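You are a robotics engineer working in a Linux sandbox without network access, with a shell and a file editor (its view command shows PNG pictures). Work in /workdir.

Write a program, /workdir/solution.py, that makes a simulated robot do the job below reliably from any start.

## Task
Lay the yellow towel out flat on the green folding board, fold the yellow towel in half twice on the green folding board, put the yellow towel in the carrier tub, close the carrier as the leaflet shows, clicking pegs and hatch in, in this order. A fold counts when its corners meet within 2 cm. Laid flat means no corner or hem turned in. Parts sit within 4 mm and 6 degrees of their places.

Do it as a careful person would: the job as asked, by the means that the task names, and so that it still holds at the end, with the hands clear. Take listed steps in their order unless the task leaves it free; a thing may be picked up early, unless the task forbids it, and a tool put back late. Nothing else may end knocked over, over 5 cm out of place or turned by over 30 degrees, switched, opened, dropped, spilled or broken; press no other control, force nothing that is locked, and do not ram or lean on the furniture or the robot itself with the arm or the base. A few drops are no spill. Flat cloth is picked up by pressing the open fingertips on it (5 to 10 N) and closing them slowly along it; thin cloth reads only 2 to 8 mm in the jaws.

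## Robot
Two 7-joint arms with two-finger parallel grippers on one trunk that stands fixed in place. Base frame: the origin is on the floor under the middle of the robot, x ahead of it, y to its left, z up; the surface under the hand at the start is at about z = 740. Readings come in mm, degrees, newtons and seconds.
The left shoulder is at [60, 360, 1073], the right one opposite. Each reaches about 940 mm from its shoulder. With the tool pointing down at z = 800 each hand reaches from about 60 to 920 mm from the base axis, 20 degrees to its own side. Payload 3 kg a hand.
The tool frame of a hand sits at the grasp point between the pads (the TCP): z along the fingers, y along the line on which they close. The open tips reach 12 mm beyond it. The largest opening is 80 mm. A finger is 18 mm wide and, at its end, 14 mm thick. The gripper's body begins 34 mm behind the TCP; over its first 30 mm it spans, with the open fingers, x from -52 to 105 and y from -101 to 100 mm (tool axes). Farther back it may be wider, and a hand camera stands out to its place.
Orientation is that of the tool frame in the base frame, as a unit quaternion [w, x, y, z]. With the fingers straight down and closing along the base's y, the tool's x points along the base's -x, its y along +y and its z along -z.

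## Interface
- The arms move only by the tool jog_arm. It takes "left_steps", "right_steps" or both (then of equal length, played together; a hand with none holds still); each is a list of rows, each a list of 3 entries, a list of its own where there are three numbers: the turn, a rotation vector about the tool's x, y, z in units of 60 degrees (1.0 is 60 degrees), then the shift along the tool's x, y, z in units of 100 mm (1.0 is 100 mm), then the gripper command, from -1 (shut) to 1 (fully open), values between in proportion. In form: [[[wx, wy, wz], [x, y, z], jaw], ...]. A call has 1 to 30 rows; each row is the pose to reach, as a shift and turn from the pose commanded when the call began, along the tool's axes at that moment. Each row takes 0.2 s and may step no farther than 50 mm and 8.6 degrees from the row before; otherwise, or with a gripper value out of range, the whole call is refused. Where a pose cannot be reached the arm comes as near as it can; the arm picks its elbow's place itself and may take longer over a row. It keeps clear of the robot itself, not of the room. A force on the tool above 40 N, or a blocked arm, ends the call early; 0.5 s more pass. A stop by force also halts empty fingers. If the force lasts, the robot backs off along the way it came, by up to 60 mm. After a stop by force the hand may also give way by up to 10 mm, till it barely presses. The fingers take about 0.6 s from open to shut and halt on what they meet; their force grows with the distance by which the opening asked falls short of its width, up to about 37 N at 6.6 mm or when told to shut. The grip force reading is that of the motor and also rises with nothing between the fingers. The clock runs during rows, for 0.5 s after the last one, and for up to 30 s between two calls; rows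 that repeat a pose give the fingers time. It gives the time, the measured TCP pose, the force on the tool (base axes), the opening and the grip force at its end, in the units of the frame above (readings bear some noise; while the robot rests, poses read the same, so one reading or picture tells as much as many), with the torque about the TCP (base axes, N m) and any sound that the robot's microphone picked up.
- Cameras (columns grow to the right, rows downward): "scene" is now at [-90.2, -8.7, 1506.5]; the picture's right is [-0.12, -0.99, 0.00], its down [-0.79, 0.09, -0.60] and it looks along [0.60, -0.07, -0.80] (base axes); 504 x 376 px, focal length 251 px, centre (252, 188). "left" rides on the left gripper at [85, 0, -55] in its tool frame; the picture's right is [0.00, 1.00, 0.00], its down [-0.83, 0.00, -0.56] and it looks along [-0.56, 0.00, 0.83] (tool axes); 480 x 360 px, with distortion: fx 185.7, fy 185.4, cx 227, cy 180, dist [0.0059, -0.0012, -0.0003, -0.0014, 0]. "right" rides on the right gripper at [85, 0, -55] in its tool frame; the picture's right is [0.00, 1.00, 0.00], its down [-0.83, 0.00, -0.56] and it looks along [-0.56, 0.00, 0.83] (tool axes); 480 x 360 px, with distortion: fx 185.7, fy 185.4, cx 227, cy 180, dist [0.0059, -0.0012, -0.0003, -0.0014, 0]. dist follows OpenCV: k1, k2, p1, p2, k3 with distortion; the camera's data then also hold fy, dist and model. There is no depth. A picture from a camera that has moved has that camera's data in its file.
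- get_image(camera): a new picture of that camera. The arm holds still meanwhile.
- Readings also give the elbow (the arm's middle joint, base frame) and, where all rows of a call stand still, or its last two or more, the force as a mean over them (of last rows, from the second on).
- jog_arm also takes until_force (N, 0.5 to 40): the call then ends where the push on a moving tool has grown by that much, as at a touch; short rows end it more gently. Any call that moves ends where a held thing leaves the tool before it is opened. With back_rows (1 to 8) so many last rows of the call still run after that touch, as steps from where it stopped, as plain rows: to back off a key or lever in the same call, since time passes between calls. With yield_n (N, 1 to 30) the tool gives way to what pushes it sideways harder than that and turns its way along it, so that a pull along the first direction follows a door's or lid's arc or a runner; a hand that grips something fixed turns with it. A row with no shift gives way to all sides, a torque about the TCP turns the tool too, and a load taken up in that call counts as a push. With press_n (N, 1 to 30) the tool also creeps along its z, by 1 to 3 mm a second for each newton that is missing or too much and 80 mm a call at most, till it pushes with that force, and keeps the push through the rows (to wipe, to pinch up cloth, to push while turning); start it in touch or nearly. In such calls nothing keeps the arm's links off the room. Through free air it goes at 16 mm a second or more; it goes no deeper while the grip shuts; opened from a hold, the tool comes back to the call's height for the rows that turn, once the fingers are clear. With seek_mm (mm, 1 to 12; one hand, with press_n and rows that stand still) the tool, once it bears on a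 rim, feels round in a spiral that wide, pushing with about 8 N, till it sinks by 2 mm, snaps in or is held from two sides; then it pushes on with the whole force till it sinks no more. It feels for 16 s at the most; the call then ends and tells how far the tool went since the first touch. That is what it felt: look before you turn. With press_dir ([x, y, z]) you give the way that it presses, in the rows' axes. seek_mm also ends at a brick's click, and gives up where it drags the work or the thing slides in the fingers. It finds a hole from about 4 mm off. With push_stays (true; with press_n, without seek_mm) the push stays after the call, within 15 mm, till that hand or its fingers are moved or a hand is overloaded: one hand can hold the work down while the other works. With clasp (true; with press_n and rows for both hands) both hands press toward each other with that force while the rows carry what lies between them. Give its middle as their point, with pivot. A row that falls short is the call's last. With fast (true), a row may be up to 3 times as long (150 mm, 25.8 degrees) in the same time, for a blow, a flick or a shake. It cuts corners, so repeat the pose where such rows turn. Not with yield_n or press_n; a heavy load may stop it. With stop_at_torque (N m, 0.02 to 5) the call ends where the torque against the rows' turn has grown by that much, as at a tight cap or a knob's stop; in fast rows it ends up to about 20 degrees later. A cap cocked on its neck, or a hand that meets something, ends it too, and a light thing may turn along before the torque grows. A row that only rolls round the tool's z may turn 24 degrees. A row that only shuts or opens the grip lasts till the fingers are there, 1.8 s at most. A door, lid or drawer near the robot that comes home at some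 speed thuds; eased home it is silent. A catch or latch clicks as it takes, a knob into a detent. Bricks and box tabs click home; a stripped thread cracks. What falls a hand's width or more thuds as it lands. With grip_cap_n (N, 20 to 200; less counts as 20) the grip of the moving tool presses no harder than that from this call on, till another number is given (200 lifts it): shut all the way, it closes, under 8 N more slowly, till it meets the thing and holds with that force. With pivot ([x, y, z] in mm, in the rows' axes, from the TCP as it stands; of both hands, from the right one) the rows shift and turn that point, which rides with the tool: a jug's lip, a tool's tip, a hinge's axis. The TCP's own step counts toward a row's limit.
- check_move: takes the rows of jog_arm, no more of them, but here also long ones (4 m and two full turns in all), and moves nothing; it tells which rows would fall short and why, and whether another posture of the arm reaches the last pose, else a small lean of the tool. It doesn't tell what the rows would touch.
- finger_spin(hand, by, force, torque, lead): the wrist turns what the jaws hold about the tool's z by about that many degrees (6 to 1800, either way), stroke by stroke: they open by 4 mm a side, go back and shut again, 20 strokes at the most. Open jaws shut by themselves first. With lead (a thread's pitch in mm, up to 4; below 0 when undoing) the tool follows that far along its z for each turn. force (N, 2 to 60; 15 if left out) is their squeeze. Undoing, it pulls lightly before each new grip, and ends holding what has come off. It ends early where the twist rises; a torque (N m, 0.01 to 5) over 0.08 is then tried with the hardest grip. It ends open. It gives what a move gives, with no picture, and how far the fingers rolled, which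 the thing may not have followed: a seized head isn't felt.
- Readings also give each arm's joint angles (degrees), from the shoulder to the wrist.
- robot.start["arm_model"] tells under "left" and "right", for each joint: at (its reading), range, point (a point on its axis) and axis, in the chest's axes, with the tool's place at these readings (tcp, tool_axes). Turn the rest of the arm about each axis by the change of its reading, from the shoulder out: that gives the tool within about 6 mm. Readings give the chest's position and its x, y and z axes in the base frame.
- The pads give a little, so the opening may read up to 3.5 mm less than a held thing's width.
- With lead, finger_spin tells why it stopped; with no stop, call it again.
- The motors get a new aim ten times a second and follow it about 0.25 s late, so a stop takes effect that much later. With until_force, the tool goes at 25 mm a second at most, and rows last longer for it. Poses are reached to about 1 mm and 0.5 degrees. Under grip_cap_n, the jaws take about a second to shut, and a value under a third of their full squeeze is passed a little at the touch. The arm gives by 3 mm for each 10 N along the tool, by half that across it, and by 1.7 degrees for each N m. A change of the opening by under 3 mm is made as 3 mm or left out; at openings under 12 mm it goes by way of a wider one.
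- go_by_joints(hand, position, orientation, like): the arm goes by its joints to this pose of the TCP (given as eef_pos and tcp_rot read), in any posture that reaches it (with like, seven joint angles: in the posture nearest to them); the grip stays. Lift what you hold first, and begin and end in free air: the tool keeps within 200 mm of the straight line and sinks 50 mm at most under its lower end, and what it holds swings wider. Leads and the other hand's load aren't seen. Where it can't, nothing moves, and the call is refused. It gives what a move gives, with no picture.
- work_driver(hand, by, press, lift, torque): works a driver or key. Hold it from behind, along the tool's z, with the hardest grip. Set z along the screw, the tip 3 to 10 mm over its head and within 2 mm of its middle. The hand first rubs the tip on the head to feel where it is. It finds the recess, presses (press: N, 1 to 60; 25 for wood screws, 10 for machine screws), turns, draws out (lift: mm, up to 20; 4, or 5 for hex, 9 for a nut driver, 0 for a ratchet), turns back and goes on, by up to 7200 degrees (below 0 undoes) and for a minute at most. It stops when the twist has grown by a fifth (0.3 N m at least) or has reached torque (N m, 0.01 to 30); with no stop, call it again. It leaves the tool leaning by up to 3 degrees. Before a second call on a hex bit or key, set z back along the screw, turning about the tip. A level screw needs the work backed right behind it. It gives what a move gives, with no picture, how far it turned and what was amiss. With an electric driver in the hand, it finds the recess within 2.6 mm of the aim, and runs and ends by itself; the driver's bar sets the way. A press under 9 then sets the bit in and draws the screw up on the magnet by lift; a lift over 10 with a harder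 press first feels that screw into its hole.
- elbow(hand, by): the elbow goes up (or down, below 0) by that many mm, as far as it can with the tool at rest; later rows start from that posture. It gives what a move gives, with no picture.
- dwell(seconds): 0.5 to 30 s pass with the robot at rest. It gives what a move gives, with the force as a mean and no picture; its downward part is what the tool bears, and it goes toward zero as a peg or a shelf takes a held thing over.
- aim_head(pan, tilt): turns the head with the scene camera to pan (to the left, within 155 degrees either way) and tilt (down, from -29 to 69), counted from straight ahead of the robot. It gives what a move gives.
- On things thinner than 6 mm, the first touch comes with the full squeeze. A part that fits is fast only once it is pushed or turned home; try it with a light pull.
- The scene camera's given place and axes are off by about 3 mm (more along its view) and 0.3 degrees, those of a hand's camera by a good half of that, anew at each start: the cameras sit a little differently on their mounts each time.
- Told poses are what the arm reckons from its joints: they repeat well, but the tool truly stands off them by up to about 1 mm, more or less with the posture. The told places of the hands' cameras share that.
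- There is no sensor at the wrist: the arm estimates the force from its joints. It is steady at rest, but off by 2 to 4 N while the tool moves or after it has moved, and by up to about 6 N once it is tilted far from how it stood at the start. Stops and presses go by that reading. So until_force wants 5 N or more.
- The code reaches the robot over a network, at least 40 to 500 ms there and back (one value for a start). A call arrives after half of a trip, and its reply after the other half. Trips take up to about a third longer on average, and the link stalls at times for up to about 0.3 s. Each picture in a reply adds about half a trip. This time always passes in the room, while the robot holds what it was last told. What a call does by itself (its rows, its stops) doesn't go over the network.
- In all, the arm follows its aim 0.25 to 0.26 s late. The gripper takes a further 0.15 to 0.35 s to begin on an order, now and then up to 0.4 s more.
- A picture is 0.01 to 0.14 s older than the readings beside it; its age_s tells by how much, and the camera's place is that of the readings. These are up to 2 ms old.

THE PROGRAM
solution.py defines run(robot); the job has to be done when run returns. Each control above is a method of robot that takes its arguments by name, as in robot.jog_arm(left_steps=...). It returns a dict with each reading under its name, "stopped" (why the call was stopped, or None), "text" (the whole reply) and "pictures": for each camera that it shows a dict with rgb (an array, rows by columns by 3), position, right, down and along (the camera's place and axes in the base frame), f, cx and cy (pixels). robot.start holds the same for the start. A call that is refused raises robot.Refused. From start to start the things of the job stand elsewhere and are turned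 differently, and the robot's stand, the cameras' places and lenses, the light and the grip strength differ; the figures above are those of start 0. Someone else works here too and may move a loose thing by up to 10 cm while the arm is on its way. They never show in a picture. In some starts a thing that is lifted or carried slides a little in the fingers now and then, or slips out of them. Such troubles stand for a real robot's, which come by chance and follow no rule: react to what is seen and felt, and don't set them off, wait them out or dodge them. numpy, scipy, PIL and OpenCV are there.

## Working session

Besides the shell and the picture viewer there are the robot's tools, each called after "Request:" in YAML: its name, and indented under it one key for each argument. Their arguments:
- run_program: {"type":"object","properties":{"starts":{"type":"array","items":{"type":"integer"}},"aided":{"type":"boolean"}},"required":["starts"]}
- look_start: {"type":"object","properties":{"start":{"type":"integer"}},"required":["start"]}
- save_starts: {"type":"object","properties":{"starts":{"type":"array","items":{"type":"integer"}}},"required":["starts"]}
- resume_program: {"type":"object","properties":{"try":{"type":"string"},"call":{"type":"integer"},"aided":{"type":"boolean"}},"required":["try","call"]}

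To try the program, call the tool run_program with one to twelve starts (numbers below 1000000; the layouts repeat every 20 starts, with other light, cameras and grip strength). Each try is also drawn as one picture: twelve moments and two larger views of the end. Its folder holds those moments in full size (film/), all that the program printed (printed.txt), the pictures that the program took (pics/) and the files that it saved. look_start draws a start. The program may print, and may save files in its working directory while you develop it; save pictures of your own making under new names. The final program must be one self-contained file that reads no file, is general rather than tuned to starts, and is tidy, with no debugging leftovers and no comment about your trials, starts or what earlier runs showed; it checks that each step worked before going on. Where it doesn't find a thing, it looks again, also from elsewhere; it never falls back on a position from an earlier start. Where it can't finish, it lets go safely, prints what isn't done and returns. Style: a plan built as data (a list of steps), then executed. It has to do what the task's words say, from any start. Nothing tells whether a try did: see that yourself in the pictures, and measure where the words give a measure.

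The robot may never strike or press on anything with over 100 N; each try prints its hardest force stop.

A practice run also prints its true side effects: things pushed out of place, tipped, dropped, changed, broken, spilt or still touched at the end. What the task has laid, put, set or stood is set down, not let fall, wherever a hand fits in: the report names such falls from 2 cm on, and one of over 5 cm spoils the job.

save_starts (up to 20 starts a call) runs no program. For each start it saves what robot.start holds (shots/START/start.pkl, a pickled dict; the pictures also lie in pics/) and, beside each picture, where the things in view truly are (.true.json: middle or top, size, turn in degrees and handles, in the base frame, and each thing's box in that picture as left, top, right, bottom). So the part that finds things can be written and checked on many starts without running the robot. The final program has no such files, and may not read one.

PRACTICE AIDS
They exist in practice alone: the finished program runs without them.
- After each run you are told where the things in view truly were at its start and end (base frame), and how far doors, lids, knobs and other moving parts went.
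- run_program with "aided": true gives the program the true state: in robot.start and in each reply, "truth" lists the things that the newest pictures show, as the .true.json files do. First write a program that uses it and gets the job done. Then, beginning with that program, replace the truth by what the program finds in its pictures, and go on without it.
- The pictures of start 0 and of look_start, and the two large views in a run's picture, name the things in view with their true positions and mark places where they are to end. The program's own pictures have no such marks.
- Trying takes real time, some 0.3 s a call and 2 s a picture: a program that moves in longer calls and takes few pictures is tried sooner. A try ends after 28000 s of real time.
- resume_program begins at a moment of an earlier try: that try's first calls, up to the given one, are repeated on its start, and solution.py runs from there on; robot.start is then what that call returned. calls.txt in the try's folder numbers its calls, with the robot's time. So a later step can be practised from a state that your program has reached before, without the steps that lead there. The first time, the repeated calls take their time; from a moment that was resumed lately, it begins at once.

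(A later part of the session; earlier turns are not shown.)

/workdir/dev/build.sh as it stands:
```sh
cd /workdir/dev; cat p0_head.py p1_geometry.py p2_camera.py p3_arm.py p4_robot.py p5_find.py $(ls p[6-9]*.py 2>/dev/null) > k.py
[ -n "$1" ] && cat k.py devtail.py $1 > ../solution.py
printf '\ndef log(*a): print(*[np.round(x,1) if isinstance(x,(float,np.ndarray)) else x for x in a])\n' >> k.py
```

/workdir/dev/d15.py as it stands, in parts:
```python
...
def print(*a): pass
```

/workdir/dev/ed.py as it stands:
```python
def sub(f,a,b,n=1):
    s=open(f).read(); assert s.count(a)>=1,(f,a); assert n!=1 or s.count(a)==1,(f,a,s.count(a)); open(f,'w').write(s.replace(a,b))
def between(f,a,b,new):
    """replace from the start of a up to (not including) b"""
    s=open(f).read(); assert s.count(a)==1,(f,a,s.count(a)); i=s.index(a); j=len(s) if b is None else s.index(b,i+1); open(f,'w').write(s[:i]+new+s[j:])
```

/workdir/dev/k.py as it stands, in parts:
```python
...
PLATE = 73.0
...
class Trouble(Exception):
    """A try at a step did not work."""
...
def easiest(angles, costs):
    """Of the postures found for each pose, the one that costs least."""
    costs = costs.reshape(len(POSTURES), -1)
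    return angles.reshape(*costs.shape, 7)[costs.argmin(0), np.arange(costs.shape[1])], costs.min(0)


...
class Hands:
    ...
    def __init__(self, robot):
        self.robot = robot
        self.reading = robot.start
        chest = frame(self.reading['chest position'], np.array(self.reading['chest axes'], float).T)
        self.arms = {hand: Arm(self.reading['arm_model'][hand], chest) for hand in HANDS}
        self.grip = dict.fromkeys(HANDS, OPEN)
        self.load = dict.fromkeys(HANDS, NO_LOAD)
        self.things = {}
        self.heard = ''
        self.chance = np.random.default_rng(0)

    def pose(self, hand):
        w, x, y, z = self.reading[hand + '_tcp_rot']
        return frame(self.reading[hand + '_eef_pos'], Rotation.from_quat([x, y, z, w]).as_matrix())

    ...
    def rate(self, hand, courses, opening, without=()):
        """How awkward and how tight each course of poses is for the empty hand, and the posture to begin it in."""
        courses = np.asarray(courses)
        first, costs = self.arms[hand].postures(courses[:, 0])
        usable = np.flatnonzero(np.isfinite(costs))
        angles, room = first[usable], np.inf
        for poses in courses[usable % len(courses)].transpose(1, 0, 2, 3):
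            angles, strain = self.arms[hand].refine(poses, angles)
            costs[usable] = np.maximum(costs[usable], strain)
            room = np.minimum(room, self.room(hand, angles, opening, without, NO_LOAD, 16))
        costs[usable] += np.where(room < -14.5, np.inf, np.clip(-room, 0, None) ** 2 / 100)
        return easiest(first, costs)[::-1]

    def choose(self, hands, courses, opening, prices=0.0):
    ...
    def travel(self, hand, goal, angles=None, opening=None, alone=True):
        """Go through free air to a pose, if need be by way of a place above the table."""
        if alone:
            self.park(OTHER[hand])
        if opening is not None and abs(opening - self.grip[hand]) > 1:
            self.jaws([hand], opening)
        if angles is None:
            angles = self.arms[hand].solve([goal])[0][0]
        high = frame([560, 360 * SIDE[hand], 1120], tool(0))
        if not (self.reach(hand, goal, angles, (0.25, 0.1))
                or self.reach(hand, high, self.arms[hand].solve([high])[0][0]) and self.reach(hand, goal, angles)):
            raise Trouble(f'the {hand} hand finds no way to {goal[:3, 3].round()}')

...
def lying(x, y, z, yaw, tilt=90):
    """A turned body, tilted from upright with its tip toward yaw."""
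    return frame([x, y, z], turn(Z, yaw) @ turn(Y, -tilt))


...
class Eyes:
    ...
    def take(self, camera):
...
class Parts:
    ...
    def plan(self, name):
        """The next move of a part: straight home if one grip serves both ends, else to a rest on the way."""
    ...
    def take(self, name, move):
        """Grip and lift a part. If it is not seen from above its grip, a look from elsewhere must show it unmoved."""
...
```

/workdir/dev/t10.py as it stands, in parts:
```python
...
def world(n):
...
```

```bash
cd /workdir; sed -n 180,215p runs/085_start346/log.txt | cut -c1-220; echo ------; grep -n "PLAN\|TROUBLE" runs/085_start338/log.txt | cut -c1-220; grep -n -i "refus" runs/085_start338/calls.txt | head -5 | cut -c1-400
```

```text
#147 t352 go_ l [585.7,11.2,909.2] F [2,0,-1] op 79.9 g 0 J [35,34,-5,93,12,70,25]  
#148 t353 jog l [585.9,11.4,891.8] F [0,0,0] op 79.9 g 0 J [35,35,-4,93,12,68,24]  
#149 picture left
SHAPE [[485,106],[453,-64],[589,-77],[609,98]] len [172,137,176,125] blunt [1.3,1.4,1.4,1.5] hid 0.0 area 24.0
TOP [489.4,101.3,778.] 6.4 7.2 miss [-5.5,-8.,0.] crease [605.1,84.,790.] [4.8,18.9,0.]
== put the towel in the tub 149
#150 t355 go_ l [596.4,230.2,938.7] F [-1,-1,-1] op 79.9 g 0 J [17,30,-6,95,9,90,8]  
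#151 picture left
#152 t357 go_ l [587.5,15.8,908.6] F [0,0,-2] op 79.9 g 0 J [36,34,-6,92,13,71,24]  
#153 t358 jog l [586.7,14.,892.3] F [-2,-1,0] op 79.9 g 0 J [35,35,-6,94,14,68,24]  
#154 picture left
SHAPE [[485,106],[453,-64],[589,-77],[608,98]] len [172,136,177,124] blunt [1.3,1.5,1.4,1.5] hid 0.0 area 24.0
#155 t360 jog l [586.5,14.4,892.3] F [-2,-1,0] op 64.0 g 0 J [36,34,-6,94,13,68,24]  
#156 t363 go_ l [493.8,57.6,911.8] F [0,-1,0] op 64.0 g 0 J [35,8,0,138,-13,25,-51]  
#157 t364 jog l [494.1,56.6,826.4] F [0,-1,0] op 64.0 g 0 J [36,20,-2,137,-18,13,-46]  
#158 t366 jog l [493.9,57.6,781.2] F [0,-1,0] op 64.0 g 0 J [38,28,-5,135,-20,8,-44]  
#159 t368 jog l [494.6,57.2,776.6] F [-1,0,6] op 64.0 g 0 J [38,28,-5,135,-20,8,-44]  {'press_n': 7}
#160 t370 jog l [499.7,57.2,776.6] F [1,0,2] op 46.2 g 0 J [42,29,-8,135,-22,5,-41]  {'press_n': 7}
    | stopped in row 5 (left hand): the force on the tool passed its limit at 40 N (the readings are from after the stop); the commanded pose is now the measured one
#161 t374 jog l [513.8,52.8,778.8] F [1,-3,8] op 12.2 g 32 J [55,32,-22,135,-24,-4,-35]  {'press_n': 7}
STOW 94.2 [576.2,158.4,868.2] [576.5,248.4,793.] left 12.2
#162 picture left
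SNAP shut
#163 t379 jog l [566.7,49.2,957.1] F [0,0,-2] op 11.6 g 30 J [19,16,13,115,-5,50,-62]  
#164 t382 jog l [576.7,158.5,927.1] F [0,0,-1] op 11.1 g 28 J [1,13,20,126,-6,42,-154]  
#165 picture scene
SHIFT [0.,-0.]
#166 t385 jog l [575.9,158.6,868.8] F [0,-1,0] op 11.1 g 28 J [2,20,18,126,-11,35,-152]  
#167 t389 jog l [576.4,249.,793.3] F [0,-1,-1] op 11.1 g 28 J [-3,27,14,130,-16,24,-157]  
#168 picture left
SNAP laid
#169 t393 jog l [576.3,270.7,793.7] F [1,-1,-1] op 55.4 g 0 J [-3,26,12,131,-14,24,-160]  
#170 picture left
SNAP open
#171 t394 jog l [576.3,270.7,793.6] F [0,-1,-1] op 55.4 g 0 J [-3,26,12,131,-14,24,-160]  
#172 t396 jog l [575.5,270.4,863.7] F [-1,0,-1] op 55.4 g 0 J [-7,16,16,133,-9,32,-164]  
------
244:PLAN cover direct 0.3 best 0.3 left home take z [0,-5,-9] 0.2 put z [0,-5,-9] 0.1 w 14 40
248:PLAN cover direct 0.3 best 0.3 left home take z [0,-5,-9] 0.2 put z [0,-5,-9] 0.1 w 14 40
278:PLAN peg near direct inf best 6.4 left [599.5,296.6,876.] take z [0,0,-10] 0.3 put z [0,0,-10] 0.0 w 35 53
300:PLAN peg near direct 4.3 best 4.3 right home take z [0,10,-1] 2.0 put z [1,0,-10] 2.3 w 20.0 40.0
493:TROUBLE Trouble('the right hand finds no way to [348. 375. 857.]') 
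513:PLAN peg near direct 7.3 best 5.8 left [599.6,296.7,876.] take z [0,0,-10] 0.0 put z [0,0,-10] 0.0 w 20.0 40.0
532:PLAN peg near direct 4.2 best 4.2 right home take z [0,10,-1] 1.9 put z [1,0,-10] 2.3 w 20.0 40.0
723:TROUBLE Trouble('the right hand finds no way to [349. 376. 857.]') 
742:PLAN peg near direct 7.2 best 5.8 left [599.5,296.4,876.] take z [0,0,-10] 0.0 put z [0,0,-10] 0.0 w 20.0 40.0
760:PLAN peg near direct 4.2 best 4.2 right home take z [0,10,-1] 1.9 put z [1,0,-10] 2.3 w 20.0 40.0
939:TROUBLE Trouble('the right hand finds no way to [349. 375. 857.]') 
958:PLAN peg near direct 8.1 best 6.6 left [535.8,454.8,876.] take z [0,0,-10] 0.0 put z [0,0,-10] 0.0 w 20.0 40.0
976:PLAN peg near direct 5.1 best 5.1 left home take z [0,-10,-1] 1.7 put z [1,0,-10] 3.3 w 20.0 40.0
1012:PLAN peg far direct inf best 3.5 left [535.8,453.9,876.] take z [0,0,-10] 0.8 put z [0,0,-10] 0.0 w 35 53
1032:PLAN peg far direct 0.9 best 0.9 left home take z [0,-9,-3] 0.9 put z [-3,0,-9] 0.1 w 20.0 40.0
1070:PLAN hatch direct 0.2 best 0.2 right home take z [5,1,-9] 0.1 put z [3,4,-9] 0.1 w 20.0 40.0
1112:PLAN bottle direct 0.8 best 0.8 left home take z [0,4,-9] 0.5 put z [-7,-5,-4] 0.3 w 34.0 54.0
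```

```bash
cd /workdir; sed -n 405,470p runs/085_start329/log.txt | cut -c1-200; cat dev/t10.py
```

```text
PUSH 12 {'seek_mm': 7} [603.1,277.6,821.3]
LACK seek [4.5,-2.5,2.4]
#304 t677 jog l [604.1,277.5,820.3] F [-5,2,17] op 18.9 g 35 J [11,32,-4,111,6,57,4]  {'press_n': 17, 'press_dir': [-0.33121976572182477, 0.009139247591252552, 0.9435093751249353]}
PUSH 17 {} [604.1,277.5,820.3]
#305 t679 jog l [605.8,277.6,818.7] F [-4,1,25] op 18.9 g 34 J [11,32,-4,110,6,57,4]  {'press_n': 24, 'press_dir': [-0.33121976572182477, 0.009139247591252552, 0.9435093751249353]}
    | heard: snap
PUSH 24 {} [605.8,277.6,818.7]
LACK [7.2,-2.5,-0.2]
#306 t682 jog l [605.8,277.4,819.5] F [1,0,-1] op 39.6 g 0 J [11,32,-4,111,6,56,4]  
#307 t683 jog l [604.1,278.,853.5] F [0,1,0] op 39.6 g 0 J [11,28,-4,111,6,60,5]  
== click the hatch in 307
#308 t685 jog l [604.1,277.9,853.6] F [0,1,0] op 79.5 g 0 J [11,28,-4,111,6,60,5]  
#309 t686 jog l [604.5,277.8,921.2] F [-1,1,0] op 79.5 g 0 J [11,21,-4,110,5,68,6]  
#310 t687 go_ l [493.6,277.5,1003.4] F [1,0,1] op 79.5 g 0 J [12,7,-3,118,5,88,7]  
#311 picture left
#312 t692 go_ l [161.,960.1,1079.9] F [1,1,0] op 79.5 g 0 J [-71,10,-10,104,2,66,-2]  
#313 t693 jog r [158.1,-960.6,1081.3] F [2,2,0] op 79.9 g 0 J [-70,10,-11,104,2,66,-2]  
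#314 t696 go_ r [649.7,-293.6,910.2] F [2,0,0] op 79.9 g 0 J [10,28,-5,101,4,68,3]  
#315 t698 jog r [649.6,-294.7,876.] F [3,0,1] op 79.9 g 0 J [10,31,-5,102,5,64,3]  
#316 picture right
TOUCHUP leaflet [-5.3,5.,0.] 0.5 100.0
TOUCHUP bottle-block [0.1,-0.8,0.] 0.1 93.5
PLAN hatch direct 0.1 best 0.1 right home take z [0,0,-10] 0.0 put z [0,0,-10] 0.1 w 20.0 40.0
#317 t703 jog r [649.3,-295.,910.1] F [3,2,-1] op 79.9 g 0 J [10,28,-5,102,4,68,3]  
#318 t705 go_ r [638.3,-294.3,904.7] F [2,2,0] op 79.9 g 0 J [6,19,1,120,-1,41,-53]  
#319 t706 jog r [638.4,-293.7,852.3] F [0,2,1] op 79.9 g 0 J [5,25,1,120,0,35,-53]  
#320 picture right
CORR hatch [0.1,-0.8,0.] 0.0 93.3
#321 t707 jog r [637.7,-295.1,853.5] F [-1,1,0] op 40.0 g 0 J [5,24,1,121,-1,35,-53]  
#322 t710 jog r [637.8,-295.1,813.7] F [2,2,0] op 40.0 g 0 J [5,29,1,120,-1,30,-53]  {'until_force': 12}
#323 t712 jog r [638.6,-295.2,787.8] F [0,2,2] op 40.0 g 0 J [5,33,1,119,-1,28,-53]  {'until_force': 10}
#324 t714 jog r [638.5,-295.3,787.9] F [1,2,2] op 18.9 g 39 J [5,33,1,119,-1,28,-53]  
#325 t716 jog r [638.,-295.1,832.6] F [2,1,-1] op 18.9 g 39 J [5,27,2,120,-1,33,-53]  
#326 t717 jog r [638.,-294.3,900.8] F [2,1,0] op 18.9 g 39 J [4,19,2,120,-1,41,-53]  
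#327 t720 go_ r [372.1,279.1,981.6] F [1,0,-1] op 18.9 g 39 J [63,34,2,83,-1,63,-43]  
#328 t721 jog r [372.,278.4,914.9] F [1,2,0] op 18.9 g 39 J [62,38,3,87,-2,55,-43]  
#329 picture right
LINE hatch [1.9,-1.6,0.] 0.0 87.7
#330 t725 jog r [373.9,277.4,891.7] F [0,2,2] op 18.9 g 39 J [62,40,3,87,-2,54,-43]  {'until_force': 7}
    | stopped in row 16 (right hand): the force on the tool changed by as much as was asked; the commanded pose now lies on the row's line, as far along as the tool got
LACK [-0.,0.4,6.5] [0.5,2.2,1.5] [-19.,-3.,-1.]
#331 t727 jog r [373.9,277.6,891.5] F [0,1,11] op 18.9 g 40 J [62,40,3,87,-2,53,-43]  {'press_n': 11, 'press_dir': [0.0008761813695434958, -0.005589156955489786, 0.9999839966873142]}
PUSH 11 {} [373.9,277.6,891.5]
#332 t730 jog r [374.,277.9,891.3] F [-2,-2,18] op 18.9 g 39 J [62,40,3,87,-2,53,-43]  {'press_n': 17, 'press_dir': [0.0016163458980221763, -0.0011782521459592348, 0.9999979995719082]}
PUSH 17 {} [374.,277.9,891.3]
LACK [0.1,0.9,6.1]
#333 t746 jog r [372.8,277.7,891.1] F [-2,10,7] op 18.9 g 39 J [60,40,4,88,-3,53,-43]  {'press_n': 12, 'press_dir': [0.0032326820959222395, -0.0023564972209136124, 0.9999919983116436], 'seek_mm': 7}
    | the right tool went since the first touch: [-1.3, -0.2, 0.1]
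PUSH 12 {'seek_mm': 7} [372.8,277.7,891.1]
LACK seek [-1.1,0.7,5.9]
TROUBLE Trouble('the hatch does not go in') 
#334 t748 jog r [375.7,274.5,926.7] F [2,2,-1] op 18.9 g 39 J [60,37,4,87,-3,57,-43]  
#335 t750 jog r [375.6,274.3,994.6] F [2,1,0] op 18.9 g 39 J [60,33,5,83,-3,64,-43]  
#336 t753 go_ r [638.7,-294.6,896.1] F [2,2,2] op 18.5 g 39 J [6,20,0,120,0,40,-54]  
#337 t754 jog r [638.5,-294.7,828.8] F [1,1,1] op 18.5 g 39 J [6,27,0,120,-1,32,-52]  
#338 t757 jog r [638.4,-294.7,797.7] F [1,3,1] op 18.5 g 39 J [6,31,1,120,-1,29,-53]  {'until_force': 7}
    | stopped in row 13 (right hand): the force on the tool changed by as much as was asked; the commanded pose now lies on the row's line, as far along as the tool got
#339 t760 jog r [637.5,-295.9,797.7] F [1,3,0] op 40.3 g 0 J [6,31,1,120,-1,29,-54]  
#340 t761 jog r [638.7,-294.8,842.9] F [2,1,0] op 40.3 g 0 J [5,26,1,120,0,34,-54]  
#341 t763 jog r [638.6,-295.,873.7] F [1,1,0] op 40.3 g 0 J [5,22,1,120,0,38,-54]  
== click the hatch in 341
#342 t764 jog r [638.1,-294.9,907.6] F [1,2,-1] op 40.3 g 0 J [5,18,2,120,0,42,-54]  
#343 t768 go_ r [161.3,-960.3,1080.] F [1,1,0] op 40.3 g 0 J [-74,10,-7,104,1,66,-1]  
#344 t772 go_ l [493.7,277.1,1003.] F [0,1,1] op 79.5 g 0 J [13,7,-4,118,5,89,7]  
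#345 picture left
#346 t776 go_ l [161.2,960.3,1079.8] F [2,-1,-1] op 79.5 g 0 J [-74,10,-7,104,1,66,-1]  
import pickle,json,time,sys
from k import *; from t7 import tpose
class R: pass
def world(n):
    r=R(); r.start=pickle.load(open(f'/workdir/shots/{n}/start.pkl','rb')); H=Hands(r); E=Eyes(r,H); T={}
    for c in ('scene','left','right'):
        t=json.load(open(f'/workdir/shots/{n}/pics/000_{c}.true.json')); t=t['things'] if isinstance(t,dict) else t
        for x in t:
            if 'centre' in x and all(span(x['centre'],y['centre'])>5 for y in T.get(x['name'],[])): T.setdefault(x['name'],[]).append(x)
    for k,nm in (('tub','carrier tub'),('cover','carrier cover'),('board','green folding board'),('peg-block','peg block'),('bottle-block','bottle block')):
        if nm in T: t=T[nm][0]; H.things[k]=level(*t['centre'][:2],TABLE,wrap(t['yaw']+90*('block' not in k),360 if k=='cover' else 180))
    p=Picture(r.start['pictures']['scene'])
    if 'leaflet' in T: t=T['leaflet'][0]; H.things['leaflet']=level(*t['centre'][:2],TABLE,t['yaw']+90)@frame([-90,0,0],turn(Y,28-90))
    else:
        from ds import dataset
        for m,D in dataset():
            if m%20==n: H.things['leaflet']=find_leaflet(Picture(D['scene']['pic']))
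    for k in ('peg-block','bottle-block'):
        if k not in H.things: E.find(p,k)
    H.things['hatch']=tpose('hatch',T['feeding hatch'][0]); H.things['bottle']=tpose('bottle',T['drinking bottle'][0])
    H.things['peg near'],H.things['peg far']=[tpose('peg',t) for t in T['cover peg']]
    return H,E,Parts(H,E)
if __name__=='__main__':
  import k; k.log=lambda *a:None
  for n in range(20):
    H,E,P=world(n); t=time.time(); print(n,'L' if 'leaflet' in H.things else '-',end=' ')
    for name in HOMES:
        for leg in range(4):
            try: m=P.plan(name)
            except Trouble: print(name[:1]+name[4:5],'FAIL',end=' '); break
            print('%s%s%.1f/%.1f%s'%(m.hand[0].upper(),'>' if m.goal is not None else ':',m.take.cost,m.put.cost,'e'*(m.grip.width==35)+'n'*(m.grip.opening-m.grip.width<10)+('r%d'%np.degrees(abs(m.take.pose[2,1])) if abs(m.take.pose[2,1])>.05 else '')),end=' ')
            if m.goal is None: break
            H.things[name]=m.goal
        H.things[name]=P.home(name); print('|',end=' ')
    print('%.0fs'%(time.time()-t))
```

```bash
cd /workdir; sed -n 301,330p runs/085_start338/log.txt | cut -c1-260; sed -n 972,1005p runs/085_start338/log.txt | cut -c1-200; cat dev/devtail.py | head -60
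```

```text
#236 t496 go_ l [160.2,959.8,1080.] F [1,-2,3] op 79.9 g 0 J [-74,10,-8,104,1,66,-2]  
#237 t499 go_ r [776.8,-469.2,956.1] F [2,2,1] op 79.9 g 0 J [-33,36,21,93,42,49,-72]  
#238 t502 go_ r [602.9,247.2,930.5] F [0,-2,-2] op 79.9 g 0 J [7,63,50,82,83,32,-142]  
#239 t503 jog r [603.,247.6,912.6] F [2,-1,0] op 79.9 g 0 J [8,65,49,80,83,33,-143]  
#240 picture right
CORR peg near [-0.5,0.,0.] 0.0 61.6
#241 t505 jog r [603.2,248.,913.9] F [1,-2,-1] op 39.9 g 0 J [8,65,49,80,83,32,-143]  
#242 t506 jog r [602.3,272.3,893.3] F [0,-1,-2] op 39.9 g 0 J [13,69,48,74,81,32,-142]  {'until_force': 12}
#243 t508 jog r [602.2,290.1,881.6] F [1,-1,-3] op 39.9 g 0 J [16,72,47,69,80,32,-140]  {'until_force': 10}
#244 t511 jog r [602.2,289.9,881.5] F [1,-1,-3] op 18.8 g 30 J [16,72,47,69,80,32,-140]  
#245 t513 jog r [602.6,289.6,926.3] F [0,0,-1] op 18.8 g 30 J [15,67,48,72,80,30,-138]  
#246 t514 jog r [602.3,289.4,993.7] F [0,0,-3] op 18.8 g 30 J [13,60,49,75,80,29,-132]  
#247 go_by_joints REFUSED it found no way there; nothing moved [43,71,61,53,-63,80,-91]
#248 t517 go_ r [374.2,388.6,986.7] F [1,-2,-3] op 18.8 g 30 J [28,65,55,65,8,54,-112]  
#249 go_by_joints REFUSED it found no way there; nothing moved [43,71,61,53,-63,80,-91]
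#250 t518 go_ r [328.7,382.8,935.2] F [1,-1,0] op 18.8 g 30 J [35,68,58,59,-28,67,-102]  
#251 go_by_joints REFUSED it found no way there; nothing moved [43,71,61,53,-63,80,-91]
#252 t520 go_ r [332.3,378.2,916.1] F [1,0,0] op 18.8 g 30 J [40,69,57,56,-43,73,-97]  
#253 go_by_joints REFUSED it found no way there; nothing moved [43,71,61,53,-63,80,-91]
   refused [348.5,375.4,908.4] [43.,71.,61.,53.,-63.,80.,-91.]
   via [42.,67.,60.,55.,-60.,78.,-102.]
#254 go_by_joints REFUSED it found no way there; nothing moved [42,67,60,55,-60,78,-102]
#255 t522 go_ r [334.7,378.4,927.] F [1,-2,-2] op 18.8 g 30 J [41,68,58,56,-50,75,-100]  
#256 go_by_joints REFUSED it found no way there; nothing moved [42,67,60,55,-60,78,-102]
#257 t523 go_ r [336.5,379.1,933.9] F [1,0,-2] op 18.8 g 29 J [42,66,56,56,-52,76,-101]  
#258 go_by_joints REFUSED it found no way there; nothing moved [42,67,60,55,-60,78,-102]
#259 go_by_joints REFUSED it found no way there; nothing moved [42,67,58,56,-56,77,-102]
   refused [348.5,375.4,908.4] [43.,71.,61.,53.,-63.,80.,-91.]
   via [32.,67.,58.,58.,-16.,84.,-92.]
#260 t525 go_ r [322.3,324.7,949.7] F [-1,0,0] op 18.8 g 30 J [32,67,57,58,-16,84,-92]  
#737 t979 jog l [536.3,453.4,924.4] F [0,-2,0] op 79.5 g 0 J [-3,3,-8,140,1,38,77]  
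#738 t982 go_ l [547.8,455.4,970.6] F [1,-1,2] op 79.5 g 0 J [-6,8,-4,122,-3,68,-9]  
#739 picture left
TOUCHUP leaflet [1.2,-1.8,0.] 0.1 94.1
PLAN peg near direct 5.1 best 5.1 left home take z [0,-10,-1] 1.7 put z [1,0,-10] 3.3 w 20.0 40.0
#740 t989 go_ l [536.3,503.4,1032.6] F [1,-3,-1] op 79.5 g 0 J [-48,25,11,109,54,110,-140]  
#741 t990 jog l [536.4,502.6,912.9] F [3,-3,-1] op 79.5 g 0 J [-47,38,10,107,51,102,-149]  
#742 picture left
CORR peg near [-0.6,-0.,0.] 0.0 56.0
#743 t992 jog l [535.2,502.5,913.] F [3,-3,-2] op 39.6 g 0 J [-47,38,10,107,51,102,-149]  
#744 t994 jog l [535.3,478.2,894.2] F [1,-2,-1] op 39.6 g 0 J [-46,39,11,110,52,99,-150]  {'until_force': 12}
#745 t995 jog l [535.3,461.2,881.2] F [2,-1,-1] op 39.6 g 0 J [-44,39,11,111,52,97,-152]  {'until_force': 10}
#746 t998 jog l [535.3,461.2,881.4] F [2,-1,0] op 18.8 g 30 J [-44,39,11,111,52,97,-152]  
#747 t1000 jog l [536.2,460.9,925.4] F [2,-3,-1] op 18.8 g 30 J [-45,34,12,113,54,99,-149]  
#748 t1002 jog l [536.1,460.5,993.8] F [2,-2,-3] op 18.8 g 30 J [-46,25,13,115,55,104,-144]  
#749 go_by_joints REFUSED it found no way there; nothing moved [-140,19,151,155,134,-21,50]
#750 t1005 go_ l [632.1,385.5,1029.3] F [2,-2,1] op 18.8 g 30 J [-93,21,81,135,95,42,-46]  
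#751 t1009 go_ l [403.7,380.3,959.1] F [2,-1,3] op 18.8 g 30 J [-136,20,149,156,130,-22,55]  
#752 t1013 jog l [347.2,377.3,857.5] F [1,-1,3] op 18.8 g 30 J [-71,14,79,153,140,-23,43]  
#753 picture left
LINE peg near [0.5,0.4,0.] 0.1 82.8
#754 t1019 jog l [347.1,376.9,818.5] F [1,-1,0] op 18.8 g 30 J [-48,15,58,156,126,-17,60]  {'until_force': 7}
    | heard: snap
    | stopped in row 23 (left hand): the force on the tool changed by as much as was asked; the commanded pose now lies on the row's line, as far along as the tool got
LACK [-0.3,-0.1,1.1] [0.6,-1.3,-0.1] [17.,6.,11.]
LACK [-0.3,-0.1,1.1]
#755 t1021 jog l [347.4,376.,818.7] F [1,-1,1] op 39.9 g 0 J [-48,15,58,156,126,-17,60]  
#756 t1022 jog l [347.,376.8,864.1] F [0,-2,-1] op 39.9 g 0 J [-76,14,83,152,143,-24,39]  
== click the far peg in 756
#757 t1024 jog l [346.9,376.7,864.] F [0,-2,-1] op 79.9 g 0 J [-76,14,83,152,143,-24,39]  
#758 t1025 jog l [347.2,377.3,932.5] F [0,-1,0] op 79.9 g 0 J [-132,23,145,162,134,-26,53]  
#759 t1028 go_ l [602.3,240.6,971.7] F [1,-4,0] op 79.9 g 0 J [-65,18,71,134,66,35,26]  
#760 t1031 go_ l [537.4,376.3,1036.8] F [1,-2,0] op 79.9 g 0 J [3,12,-5,107,0,96,-2]  
#761 t1032 jog l [537.8,376.1,1002.8] F [2,-1,1] op 79.9 g 0 J [3,14,-4,109,0,92,-2]  


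# ================================================================ development only
import pickle, time, traceback, builtins
def log(*a):
    with open('log.txt', 'a') as f:
        f.write(' '.join(np.array2string(x, precision=1, suppress_small=True, max_line_width=300, separator=',').replace(' ', '').replace('\n', '') if isinstance(x, np.ndarray) else f'{x:.1f}' if isinstance(x, float) else str(x) for x in a) + '\n')
class Spy:
    def __init__(s, robot):
        s.r, s.start, s.Refused, s.n, s.last, s.truth = robot, robot.start, robot.Refused, 0, robot.start, robot.start.get('truth')
    def __getattr__(s, name):
        def call(**kw):
            s.n += 1
            try:
                r = getattr(s.r, name)(**kw)
            except s.Refused as e:
                log(f'#{s.n}', name, 'REFUSED', str(e)[:200], np.round(kw.get('like', 0)).astype(int)); raise
            if name == 'get_image':
                if 'truth' in r: s.truth = r['truth']
                p = dict(r['pictures'][kw['camera']]); p['rgb'] = cv2.imencode('.png', p['rgb'])[1]
                pickle.dump(dict(cam=kw['camera'], pic=p, truth=r.get('truth'), reading={k: v for k, v in s.last.items() if k not in ('pictures', 'truth', 'text')}), open(f'shot{s.n:03d}.pkl', 'wb'))
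                log(f'#{s.n} picture', kw['camera'])
            elif 'time' in r:
                s.last = r
                hs = [kw['hand']] if 'hand' in kw else [h for h in HANDS if h + '_steps' in kw]
                extra = {k: v for k, v in kw.items() if k not in ('left_steps', 'right_steps', 'hand', 'position', 'orientation', 'like')}
                for h in hs:
                    log(f'#{s.n} t{r["time"]:.0f}', name[:3], h[0], np.array(r[h + '_eef_pos']), 'F', np.array(r[h + '_contact_force']).round().astype(int), 'op', r[h + '_opening'], 'g', round(r[h + '_gripper_force']), 'J', np.round(r[h + '_joint angles']).astype(int), ('like %s' % np.round(kw['like']).astype(int).tolist()) if 'like' in kw and np.abs(np.array(kw['like']) - r[h + '_joint angles']).max() > 8 else '', extra or '')
                for l in r['text'].split('\n'):
                    if not l.startswith(('left_', 'right_', 'chest', 'head', 'time', 'left joints', 'right joints', 'truth', 'stops so far')): log('    |', l[:260])
            return r
        return call
    def true(s, name):
        t = [x for x in s.truth or [] if x['name'] == name]
        t = [x for x in t if 'centre' in x] or [dict(x, centre=x['top']) for x in t]
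        return t or [x for x in s.start.get('truth') or [] if x['name'] == name and 'centre' in x]
    def towel(s):
        t = [x for x in s.truth or [] if x['name'] == 'yellow towel' and 'own_corners' in x]
        if t:
            C = np.array(t[0]['own_corners']); d = lambda i, j: round(float(np.linalg.norm((C[i] - C[j])[:2])), 1)
            g = max(d(i, j) for i in range(4) for j in range(4)); I = lambda v: v.round().astype(int)
            if g < 80: log('   TRUE4 BL', I(C[1]), 'TL', I(C[2] - C[1]), 'TR', I(C[3] - C[1]), 'BR', I(C[0] - C[1]), 'GAP', g)
            elif d(1, 2) < 80: log('   TRUE2 B', I(C[[1, 0], :2]), 'T-B', I((C[[2, 3]] - C[[1, 0]])[:, :2]))
            else: log('   TRUE1', I(C[[2, 3, 0, 1], :2]), 'z', C[2, 2], t[0]['top_z'], t[0]['lies_open'] * 100)
MODEL = {'left': {'at': [4.62, 5.75, 3.71, 122.81, -0.43, 51.37, 8.68], 'range': [[-164.0, 164.0], [-99.0, 99.0], [-164.0, 164.0], [6.0, 174.0], [-164.0, 164.0], [-33.0, 179.0], [-209.0, 119.0]], 'point': [[60.0, 360.0, 0.0], [60.0, 360.0, 0.0], [91.6, 357.4, 314.4], [172.8, 345.5, 306.2], [520.6, 293.5, 131.4], [520.6, 293.5, 131.4], [607.8, 280.3, 24.5]], 'axis': [[0.0, 0.0, -1.0], [0.0806, 0.9967, 0.0], [-0.0999, 0.0081, -0.995], [0.1447, 0.9895, -0.0065], [-0.7732, 0.1172, 0.6232], [0.1494, 0.9888, -0.0006], [-0.0013, 0.0008, 1.0]], 'slides': [False, False, False, False, False, False, False], 'tcp': [607.9, 280.2, -75.5], 'tool_axes': [[-1.0, -0.0015, -0.0013], [-0.0015, 1.0, -0.0008], [0.0013, -0.0008, -1.0]]}, 'right': {'at': [15.6, 4.52, 5.15, 116.25, -0.47, 59.26, 20.98], 'range': [[-164.0, 164.0], [-99.0, 99.0], [-164.0, 164.0], [6.0, 174.0], [-164.0, 164.0], [-33.0, 179.0], [-209.0, 119.0]], 'point': [[60.0, -360.0, 0.0], [60.0, -360.0, 0.0], [84.0, -353.3, 315.0], [160.9, -324.1, 308.6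], [508.6, -191.5, 183.1], [508.6, -191.5, 183.1], [590.8, -160.0, 76.1]], 'axis': [[0.0, 0.0, 1.0], [-0.2689, 0.9632, 0.0], [0.0758, 0.0212, 0.9969], [-0.3541, 0.9352, 0.0071], [0.8025, 0.3077, -0.5113], [-0.358, 0.9337, 0.0], [-0.0001, -0.0001, -1.0]], 'slides': [False, False, False, False, False, False, False], 'tcp': [590.8, -160.0, -23.9], 'tool_axes': [[-1.0, 0.0, 0.0001], [0.0, 1.0, -0.0001], [-0.0001, -0.0001, -1.0]]}}
def resumed(robot):
    """Hands etc. for a resumed try; things from the truth."""
    robot = Spy(robot)
    r = robot.dwell(seconds=0.5); robot.start = dict(r, arm_model=MODEL)
    H = Hands(robot); E = Eyes(robot, H)
    for h in HANDS: H.grip[h] = min(80, max(0, round(H.opening(h))))
    return robot, H, E, Towel(H, E), Parts(H, E)
NAMES = {'cover': 'carrier cover', 'tub': 'carrier tub', 'peg': 'cover peg', 'hatch': 'feeding hatch', 'bottle': 'drinking bottle'}
def report(robot, H, *names):
    for n in names:
        log('   TRUE', n, *[np.round(t['centre']).astype(int) for t in robot.true(NAMES[kind_of(n)])])
```

```bash
cd /workdir; grep -c "^   refused" runs/07*/log.txt runs/08*/log.txt 2>/dev/null | grep -v ":0" | head -30; grep -n "def span" -A4 dev/p1_geometry.py; sed -n 268,300p dev/p7_parts.py
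```

```text
runs/085_start338/log.txt:60
28:def span(a, b):
29-    """Level distance between two points."""
30-    return float(np.hypot(a[0] - b[0], a[1] - b[1]))
31-
32-
        """Bring what is held to that height above a tool pose."""
        hand, above = self.held[1].hand, shifted(reach.pose, height * Z)
        self.hands.travel(hand, above, self.hands.arms[hand].refine(above[None], reach.angles[None])[0][0])

    def let_go(self):
        hands, (_, move) = self.hands, self.held
        pose = hands.pose(move.hand)
        hands.jaws([move.hand], min(hands.opening(move.hand) + 5, OPEN), move.grip.opening)
        self.held, hands.load[move.hand] = None, NO_LOAD
        hands.through({move.hand: [hover(pose, 0.35), hover(pose, 0.7)]}, step=12)

    def set_down(self, reach, place):
        name, move = self.held
        self.carry_to(reach, 40)
        if self.hands.opening(move.hand) > 3:
            self.hands.through({move.hand: [shifted(reach.pose, -0.5 * Z)]}, step=3, until_force=7)
            self.things[name] = place
        self.let_go()

    def put_back(self):
        """Set what is still held down where it was taken; if the grip failed or lost it, just open."""
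        if self.held:
            move = self.held[1]
            if len(self.hands.load[move.hand]) and self.hands.opening(move.hand) > 3:
                self.hands.through({move.hand: [shifted(self.hands.pose(move.hand), 40 * Z)]}, step=8)
                self.set_down(move.take, move.origin)
            else:
                self.let_go()

    def push(self, hand, force, rows, **options):
        """Press straight down; tells if the arm could do so."""
        down = (-Z @ self.hands.pose(hand)[:3, :3]).tolist()
        stopped = self.hands.jaws([hand], *[0] * rows, press_n=force, press_dir=down, **options)
```

```bash
cd /workdir/dev; cat > /tmp/e.py <<'EOF'
from ed import *
f='p4_robot.py'
sub(f,"""        self.things = {}
        self.heard = ''
""","""        self.barred = {hand: [] for hand in HANDS}
        self.things = {}
        self.heard = ''
""")
sub(f,"""        return easiest(first, costs)[::-1]
""","""        first, costs = easiest(first, costs)
        for place in self.barred[hand]:
            costs += 3 * (np.linalg.norm(courses[:, :, :2, 3] - place, axis=2).min(1) < 20)
        return costs, first
""")
sub(f,'''        """Go through free air to a pose, if need be by way of a place above the table."""
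''','''        """Go through free air to a pose, if need be by way of a high one; a place with no way is then shunned."""
''')
sub(f,"""            raise Trouble(f'the {hand} hand finds no way to""","""            self.barred[hand].append(goal[:2, 3])
            raise Trouble(f'the {hand} hand finds no way to""")
EOF
PYTHONPATH=. python3 /tmp/e.py; sh build.sh; cat > t116.py <<'EOF'
from t10 import *
import k; k.log=lambda *a:None
H,E,P=world(18)
H.things['cover']=E.home('cover')
home=E.home('peg near'); print(home[:3,3])
H.things['peg near']=H.things['cover']@lying(100,-79,PLATE+10,90)
for i in range(2):
    m=P.plan('peg near'); print(m.hand,m.cost,m.take.cost,m.put.cost,m.goal)
    H.barred[m.hand].append(m.put.pose[:2,3])
EOF
python3 t116.py; python3 strip.py; cd ..; python3 -m py_compile solution.py && cp solution.py final_v4.py
```

```text
[352. 378. 810.]
right 5.302322364784316 2.2294494957496758 3.07287286903464 None
left 6.141860366652338 2.844677791204833 3.297182575447505 None
lines 2157 long 0 max 120
```

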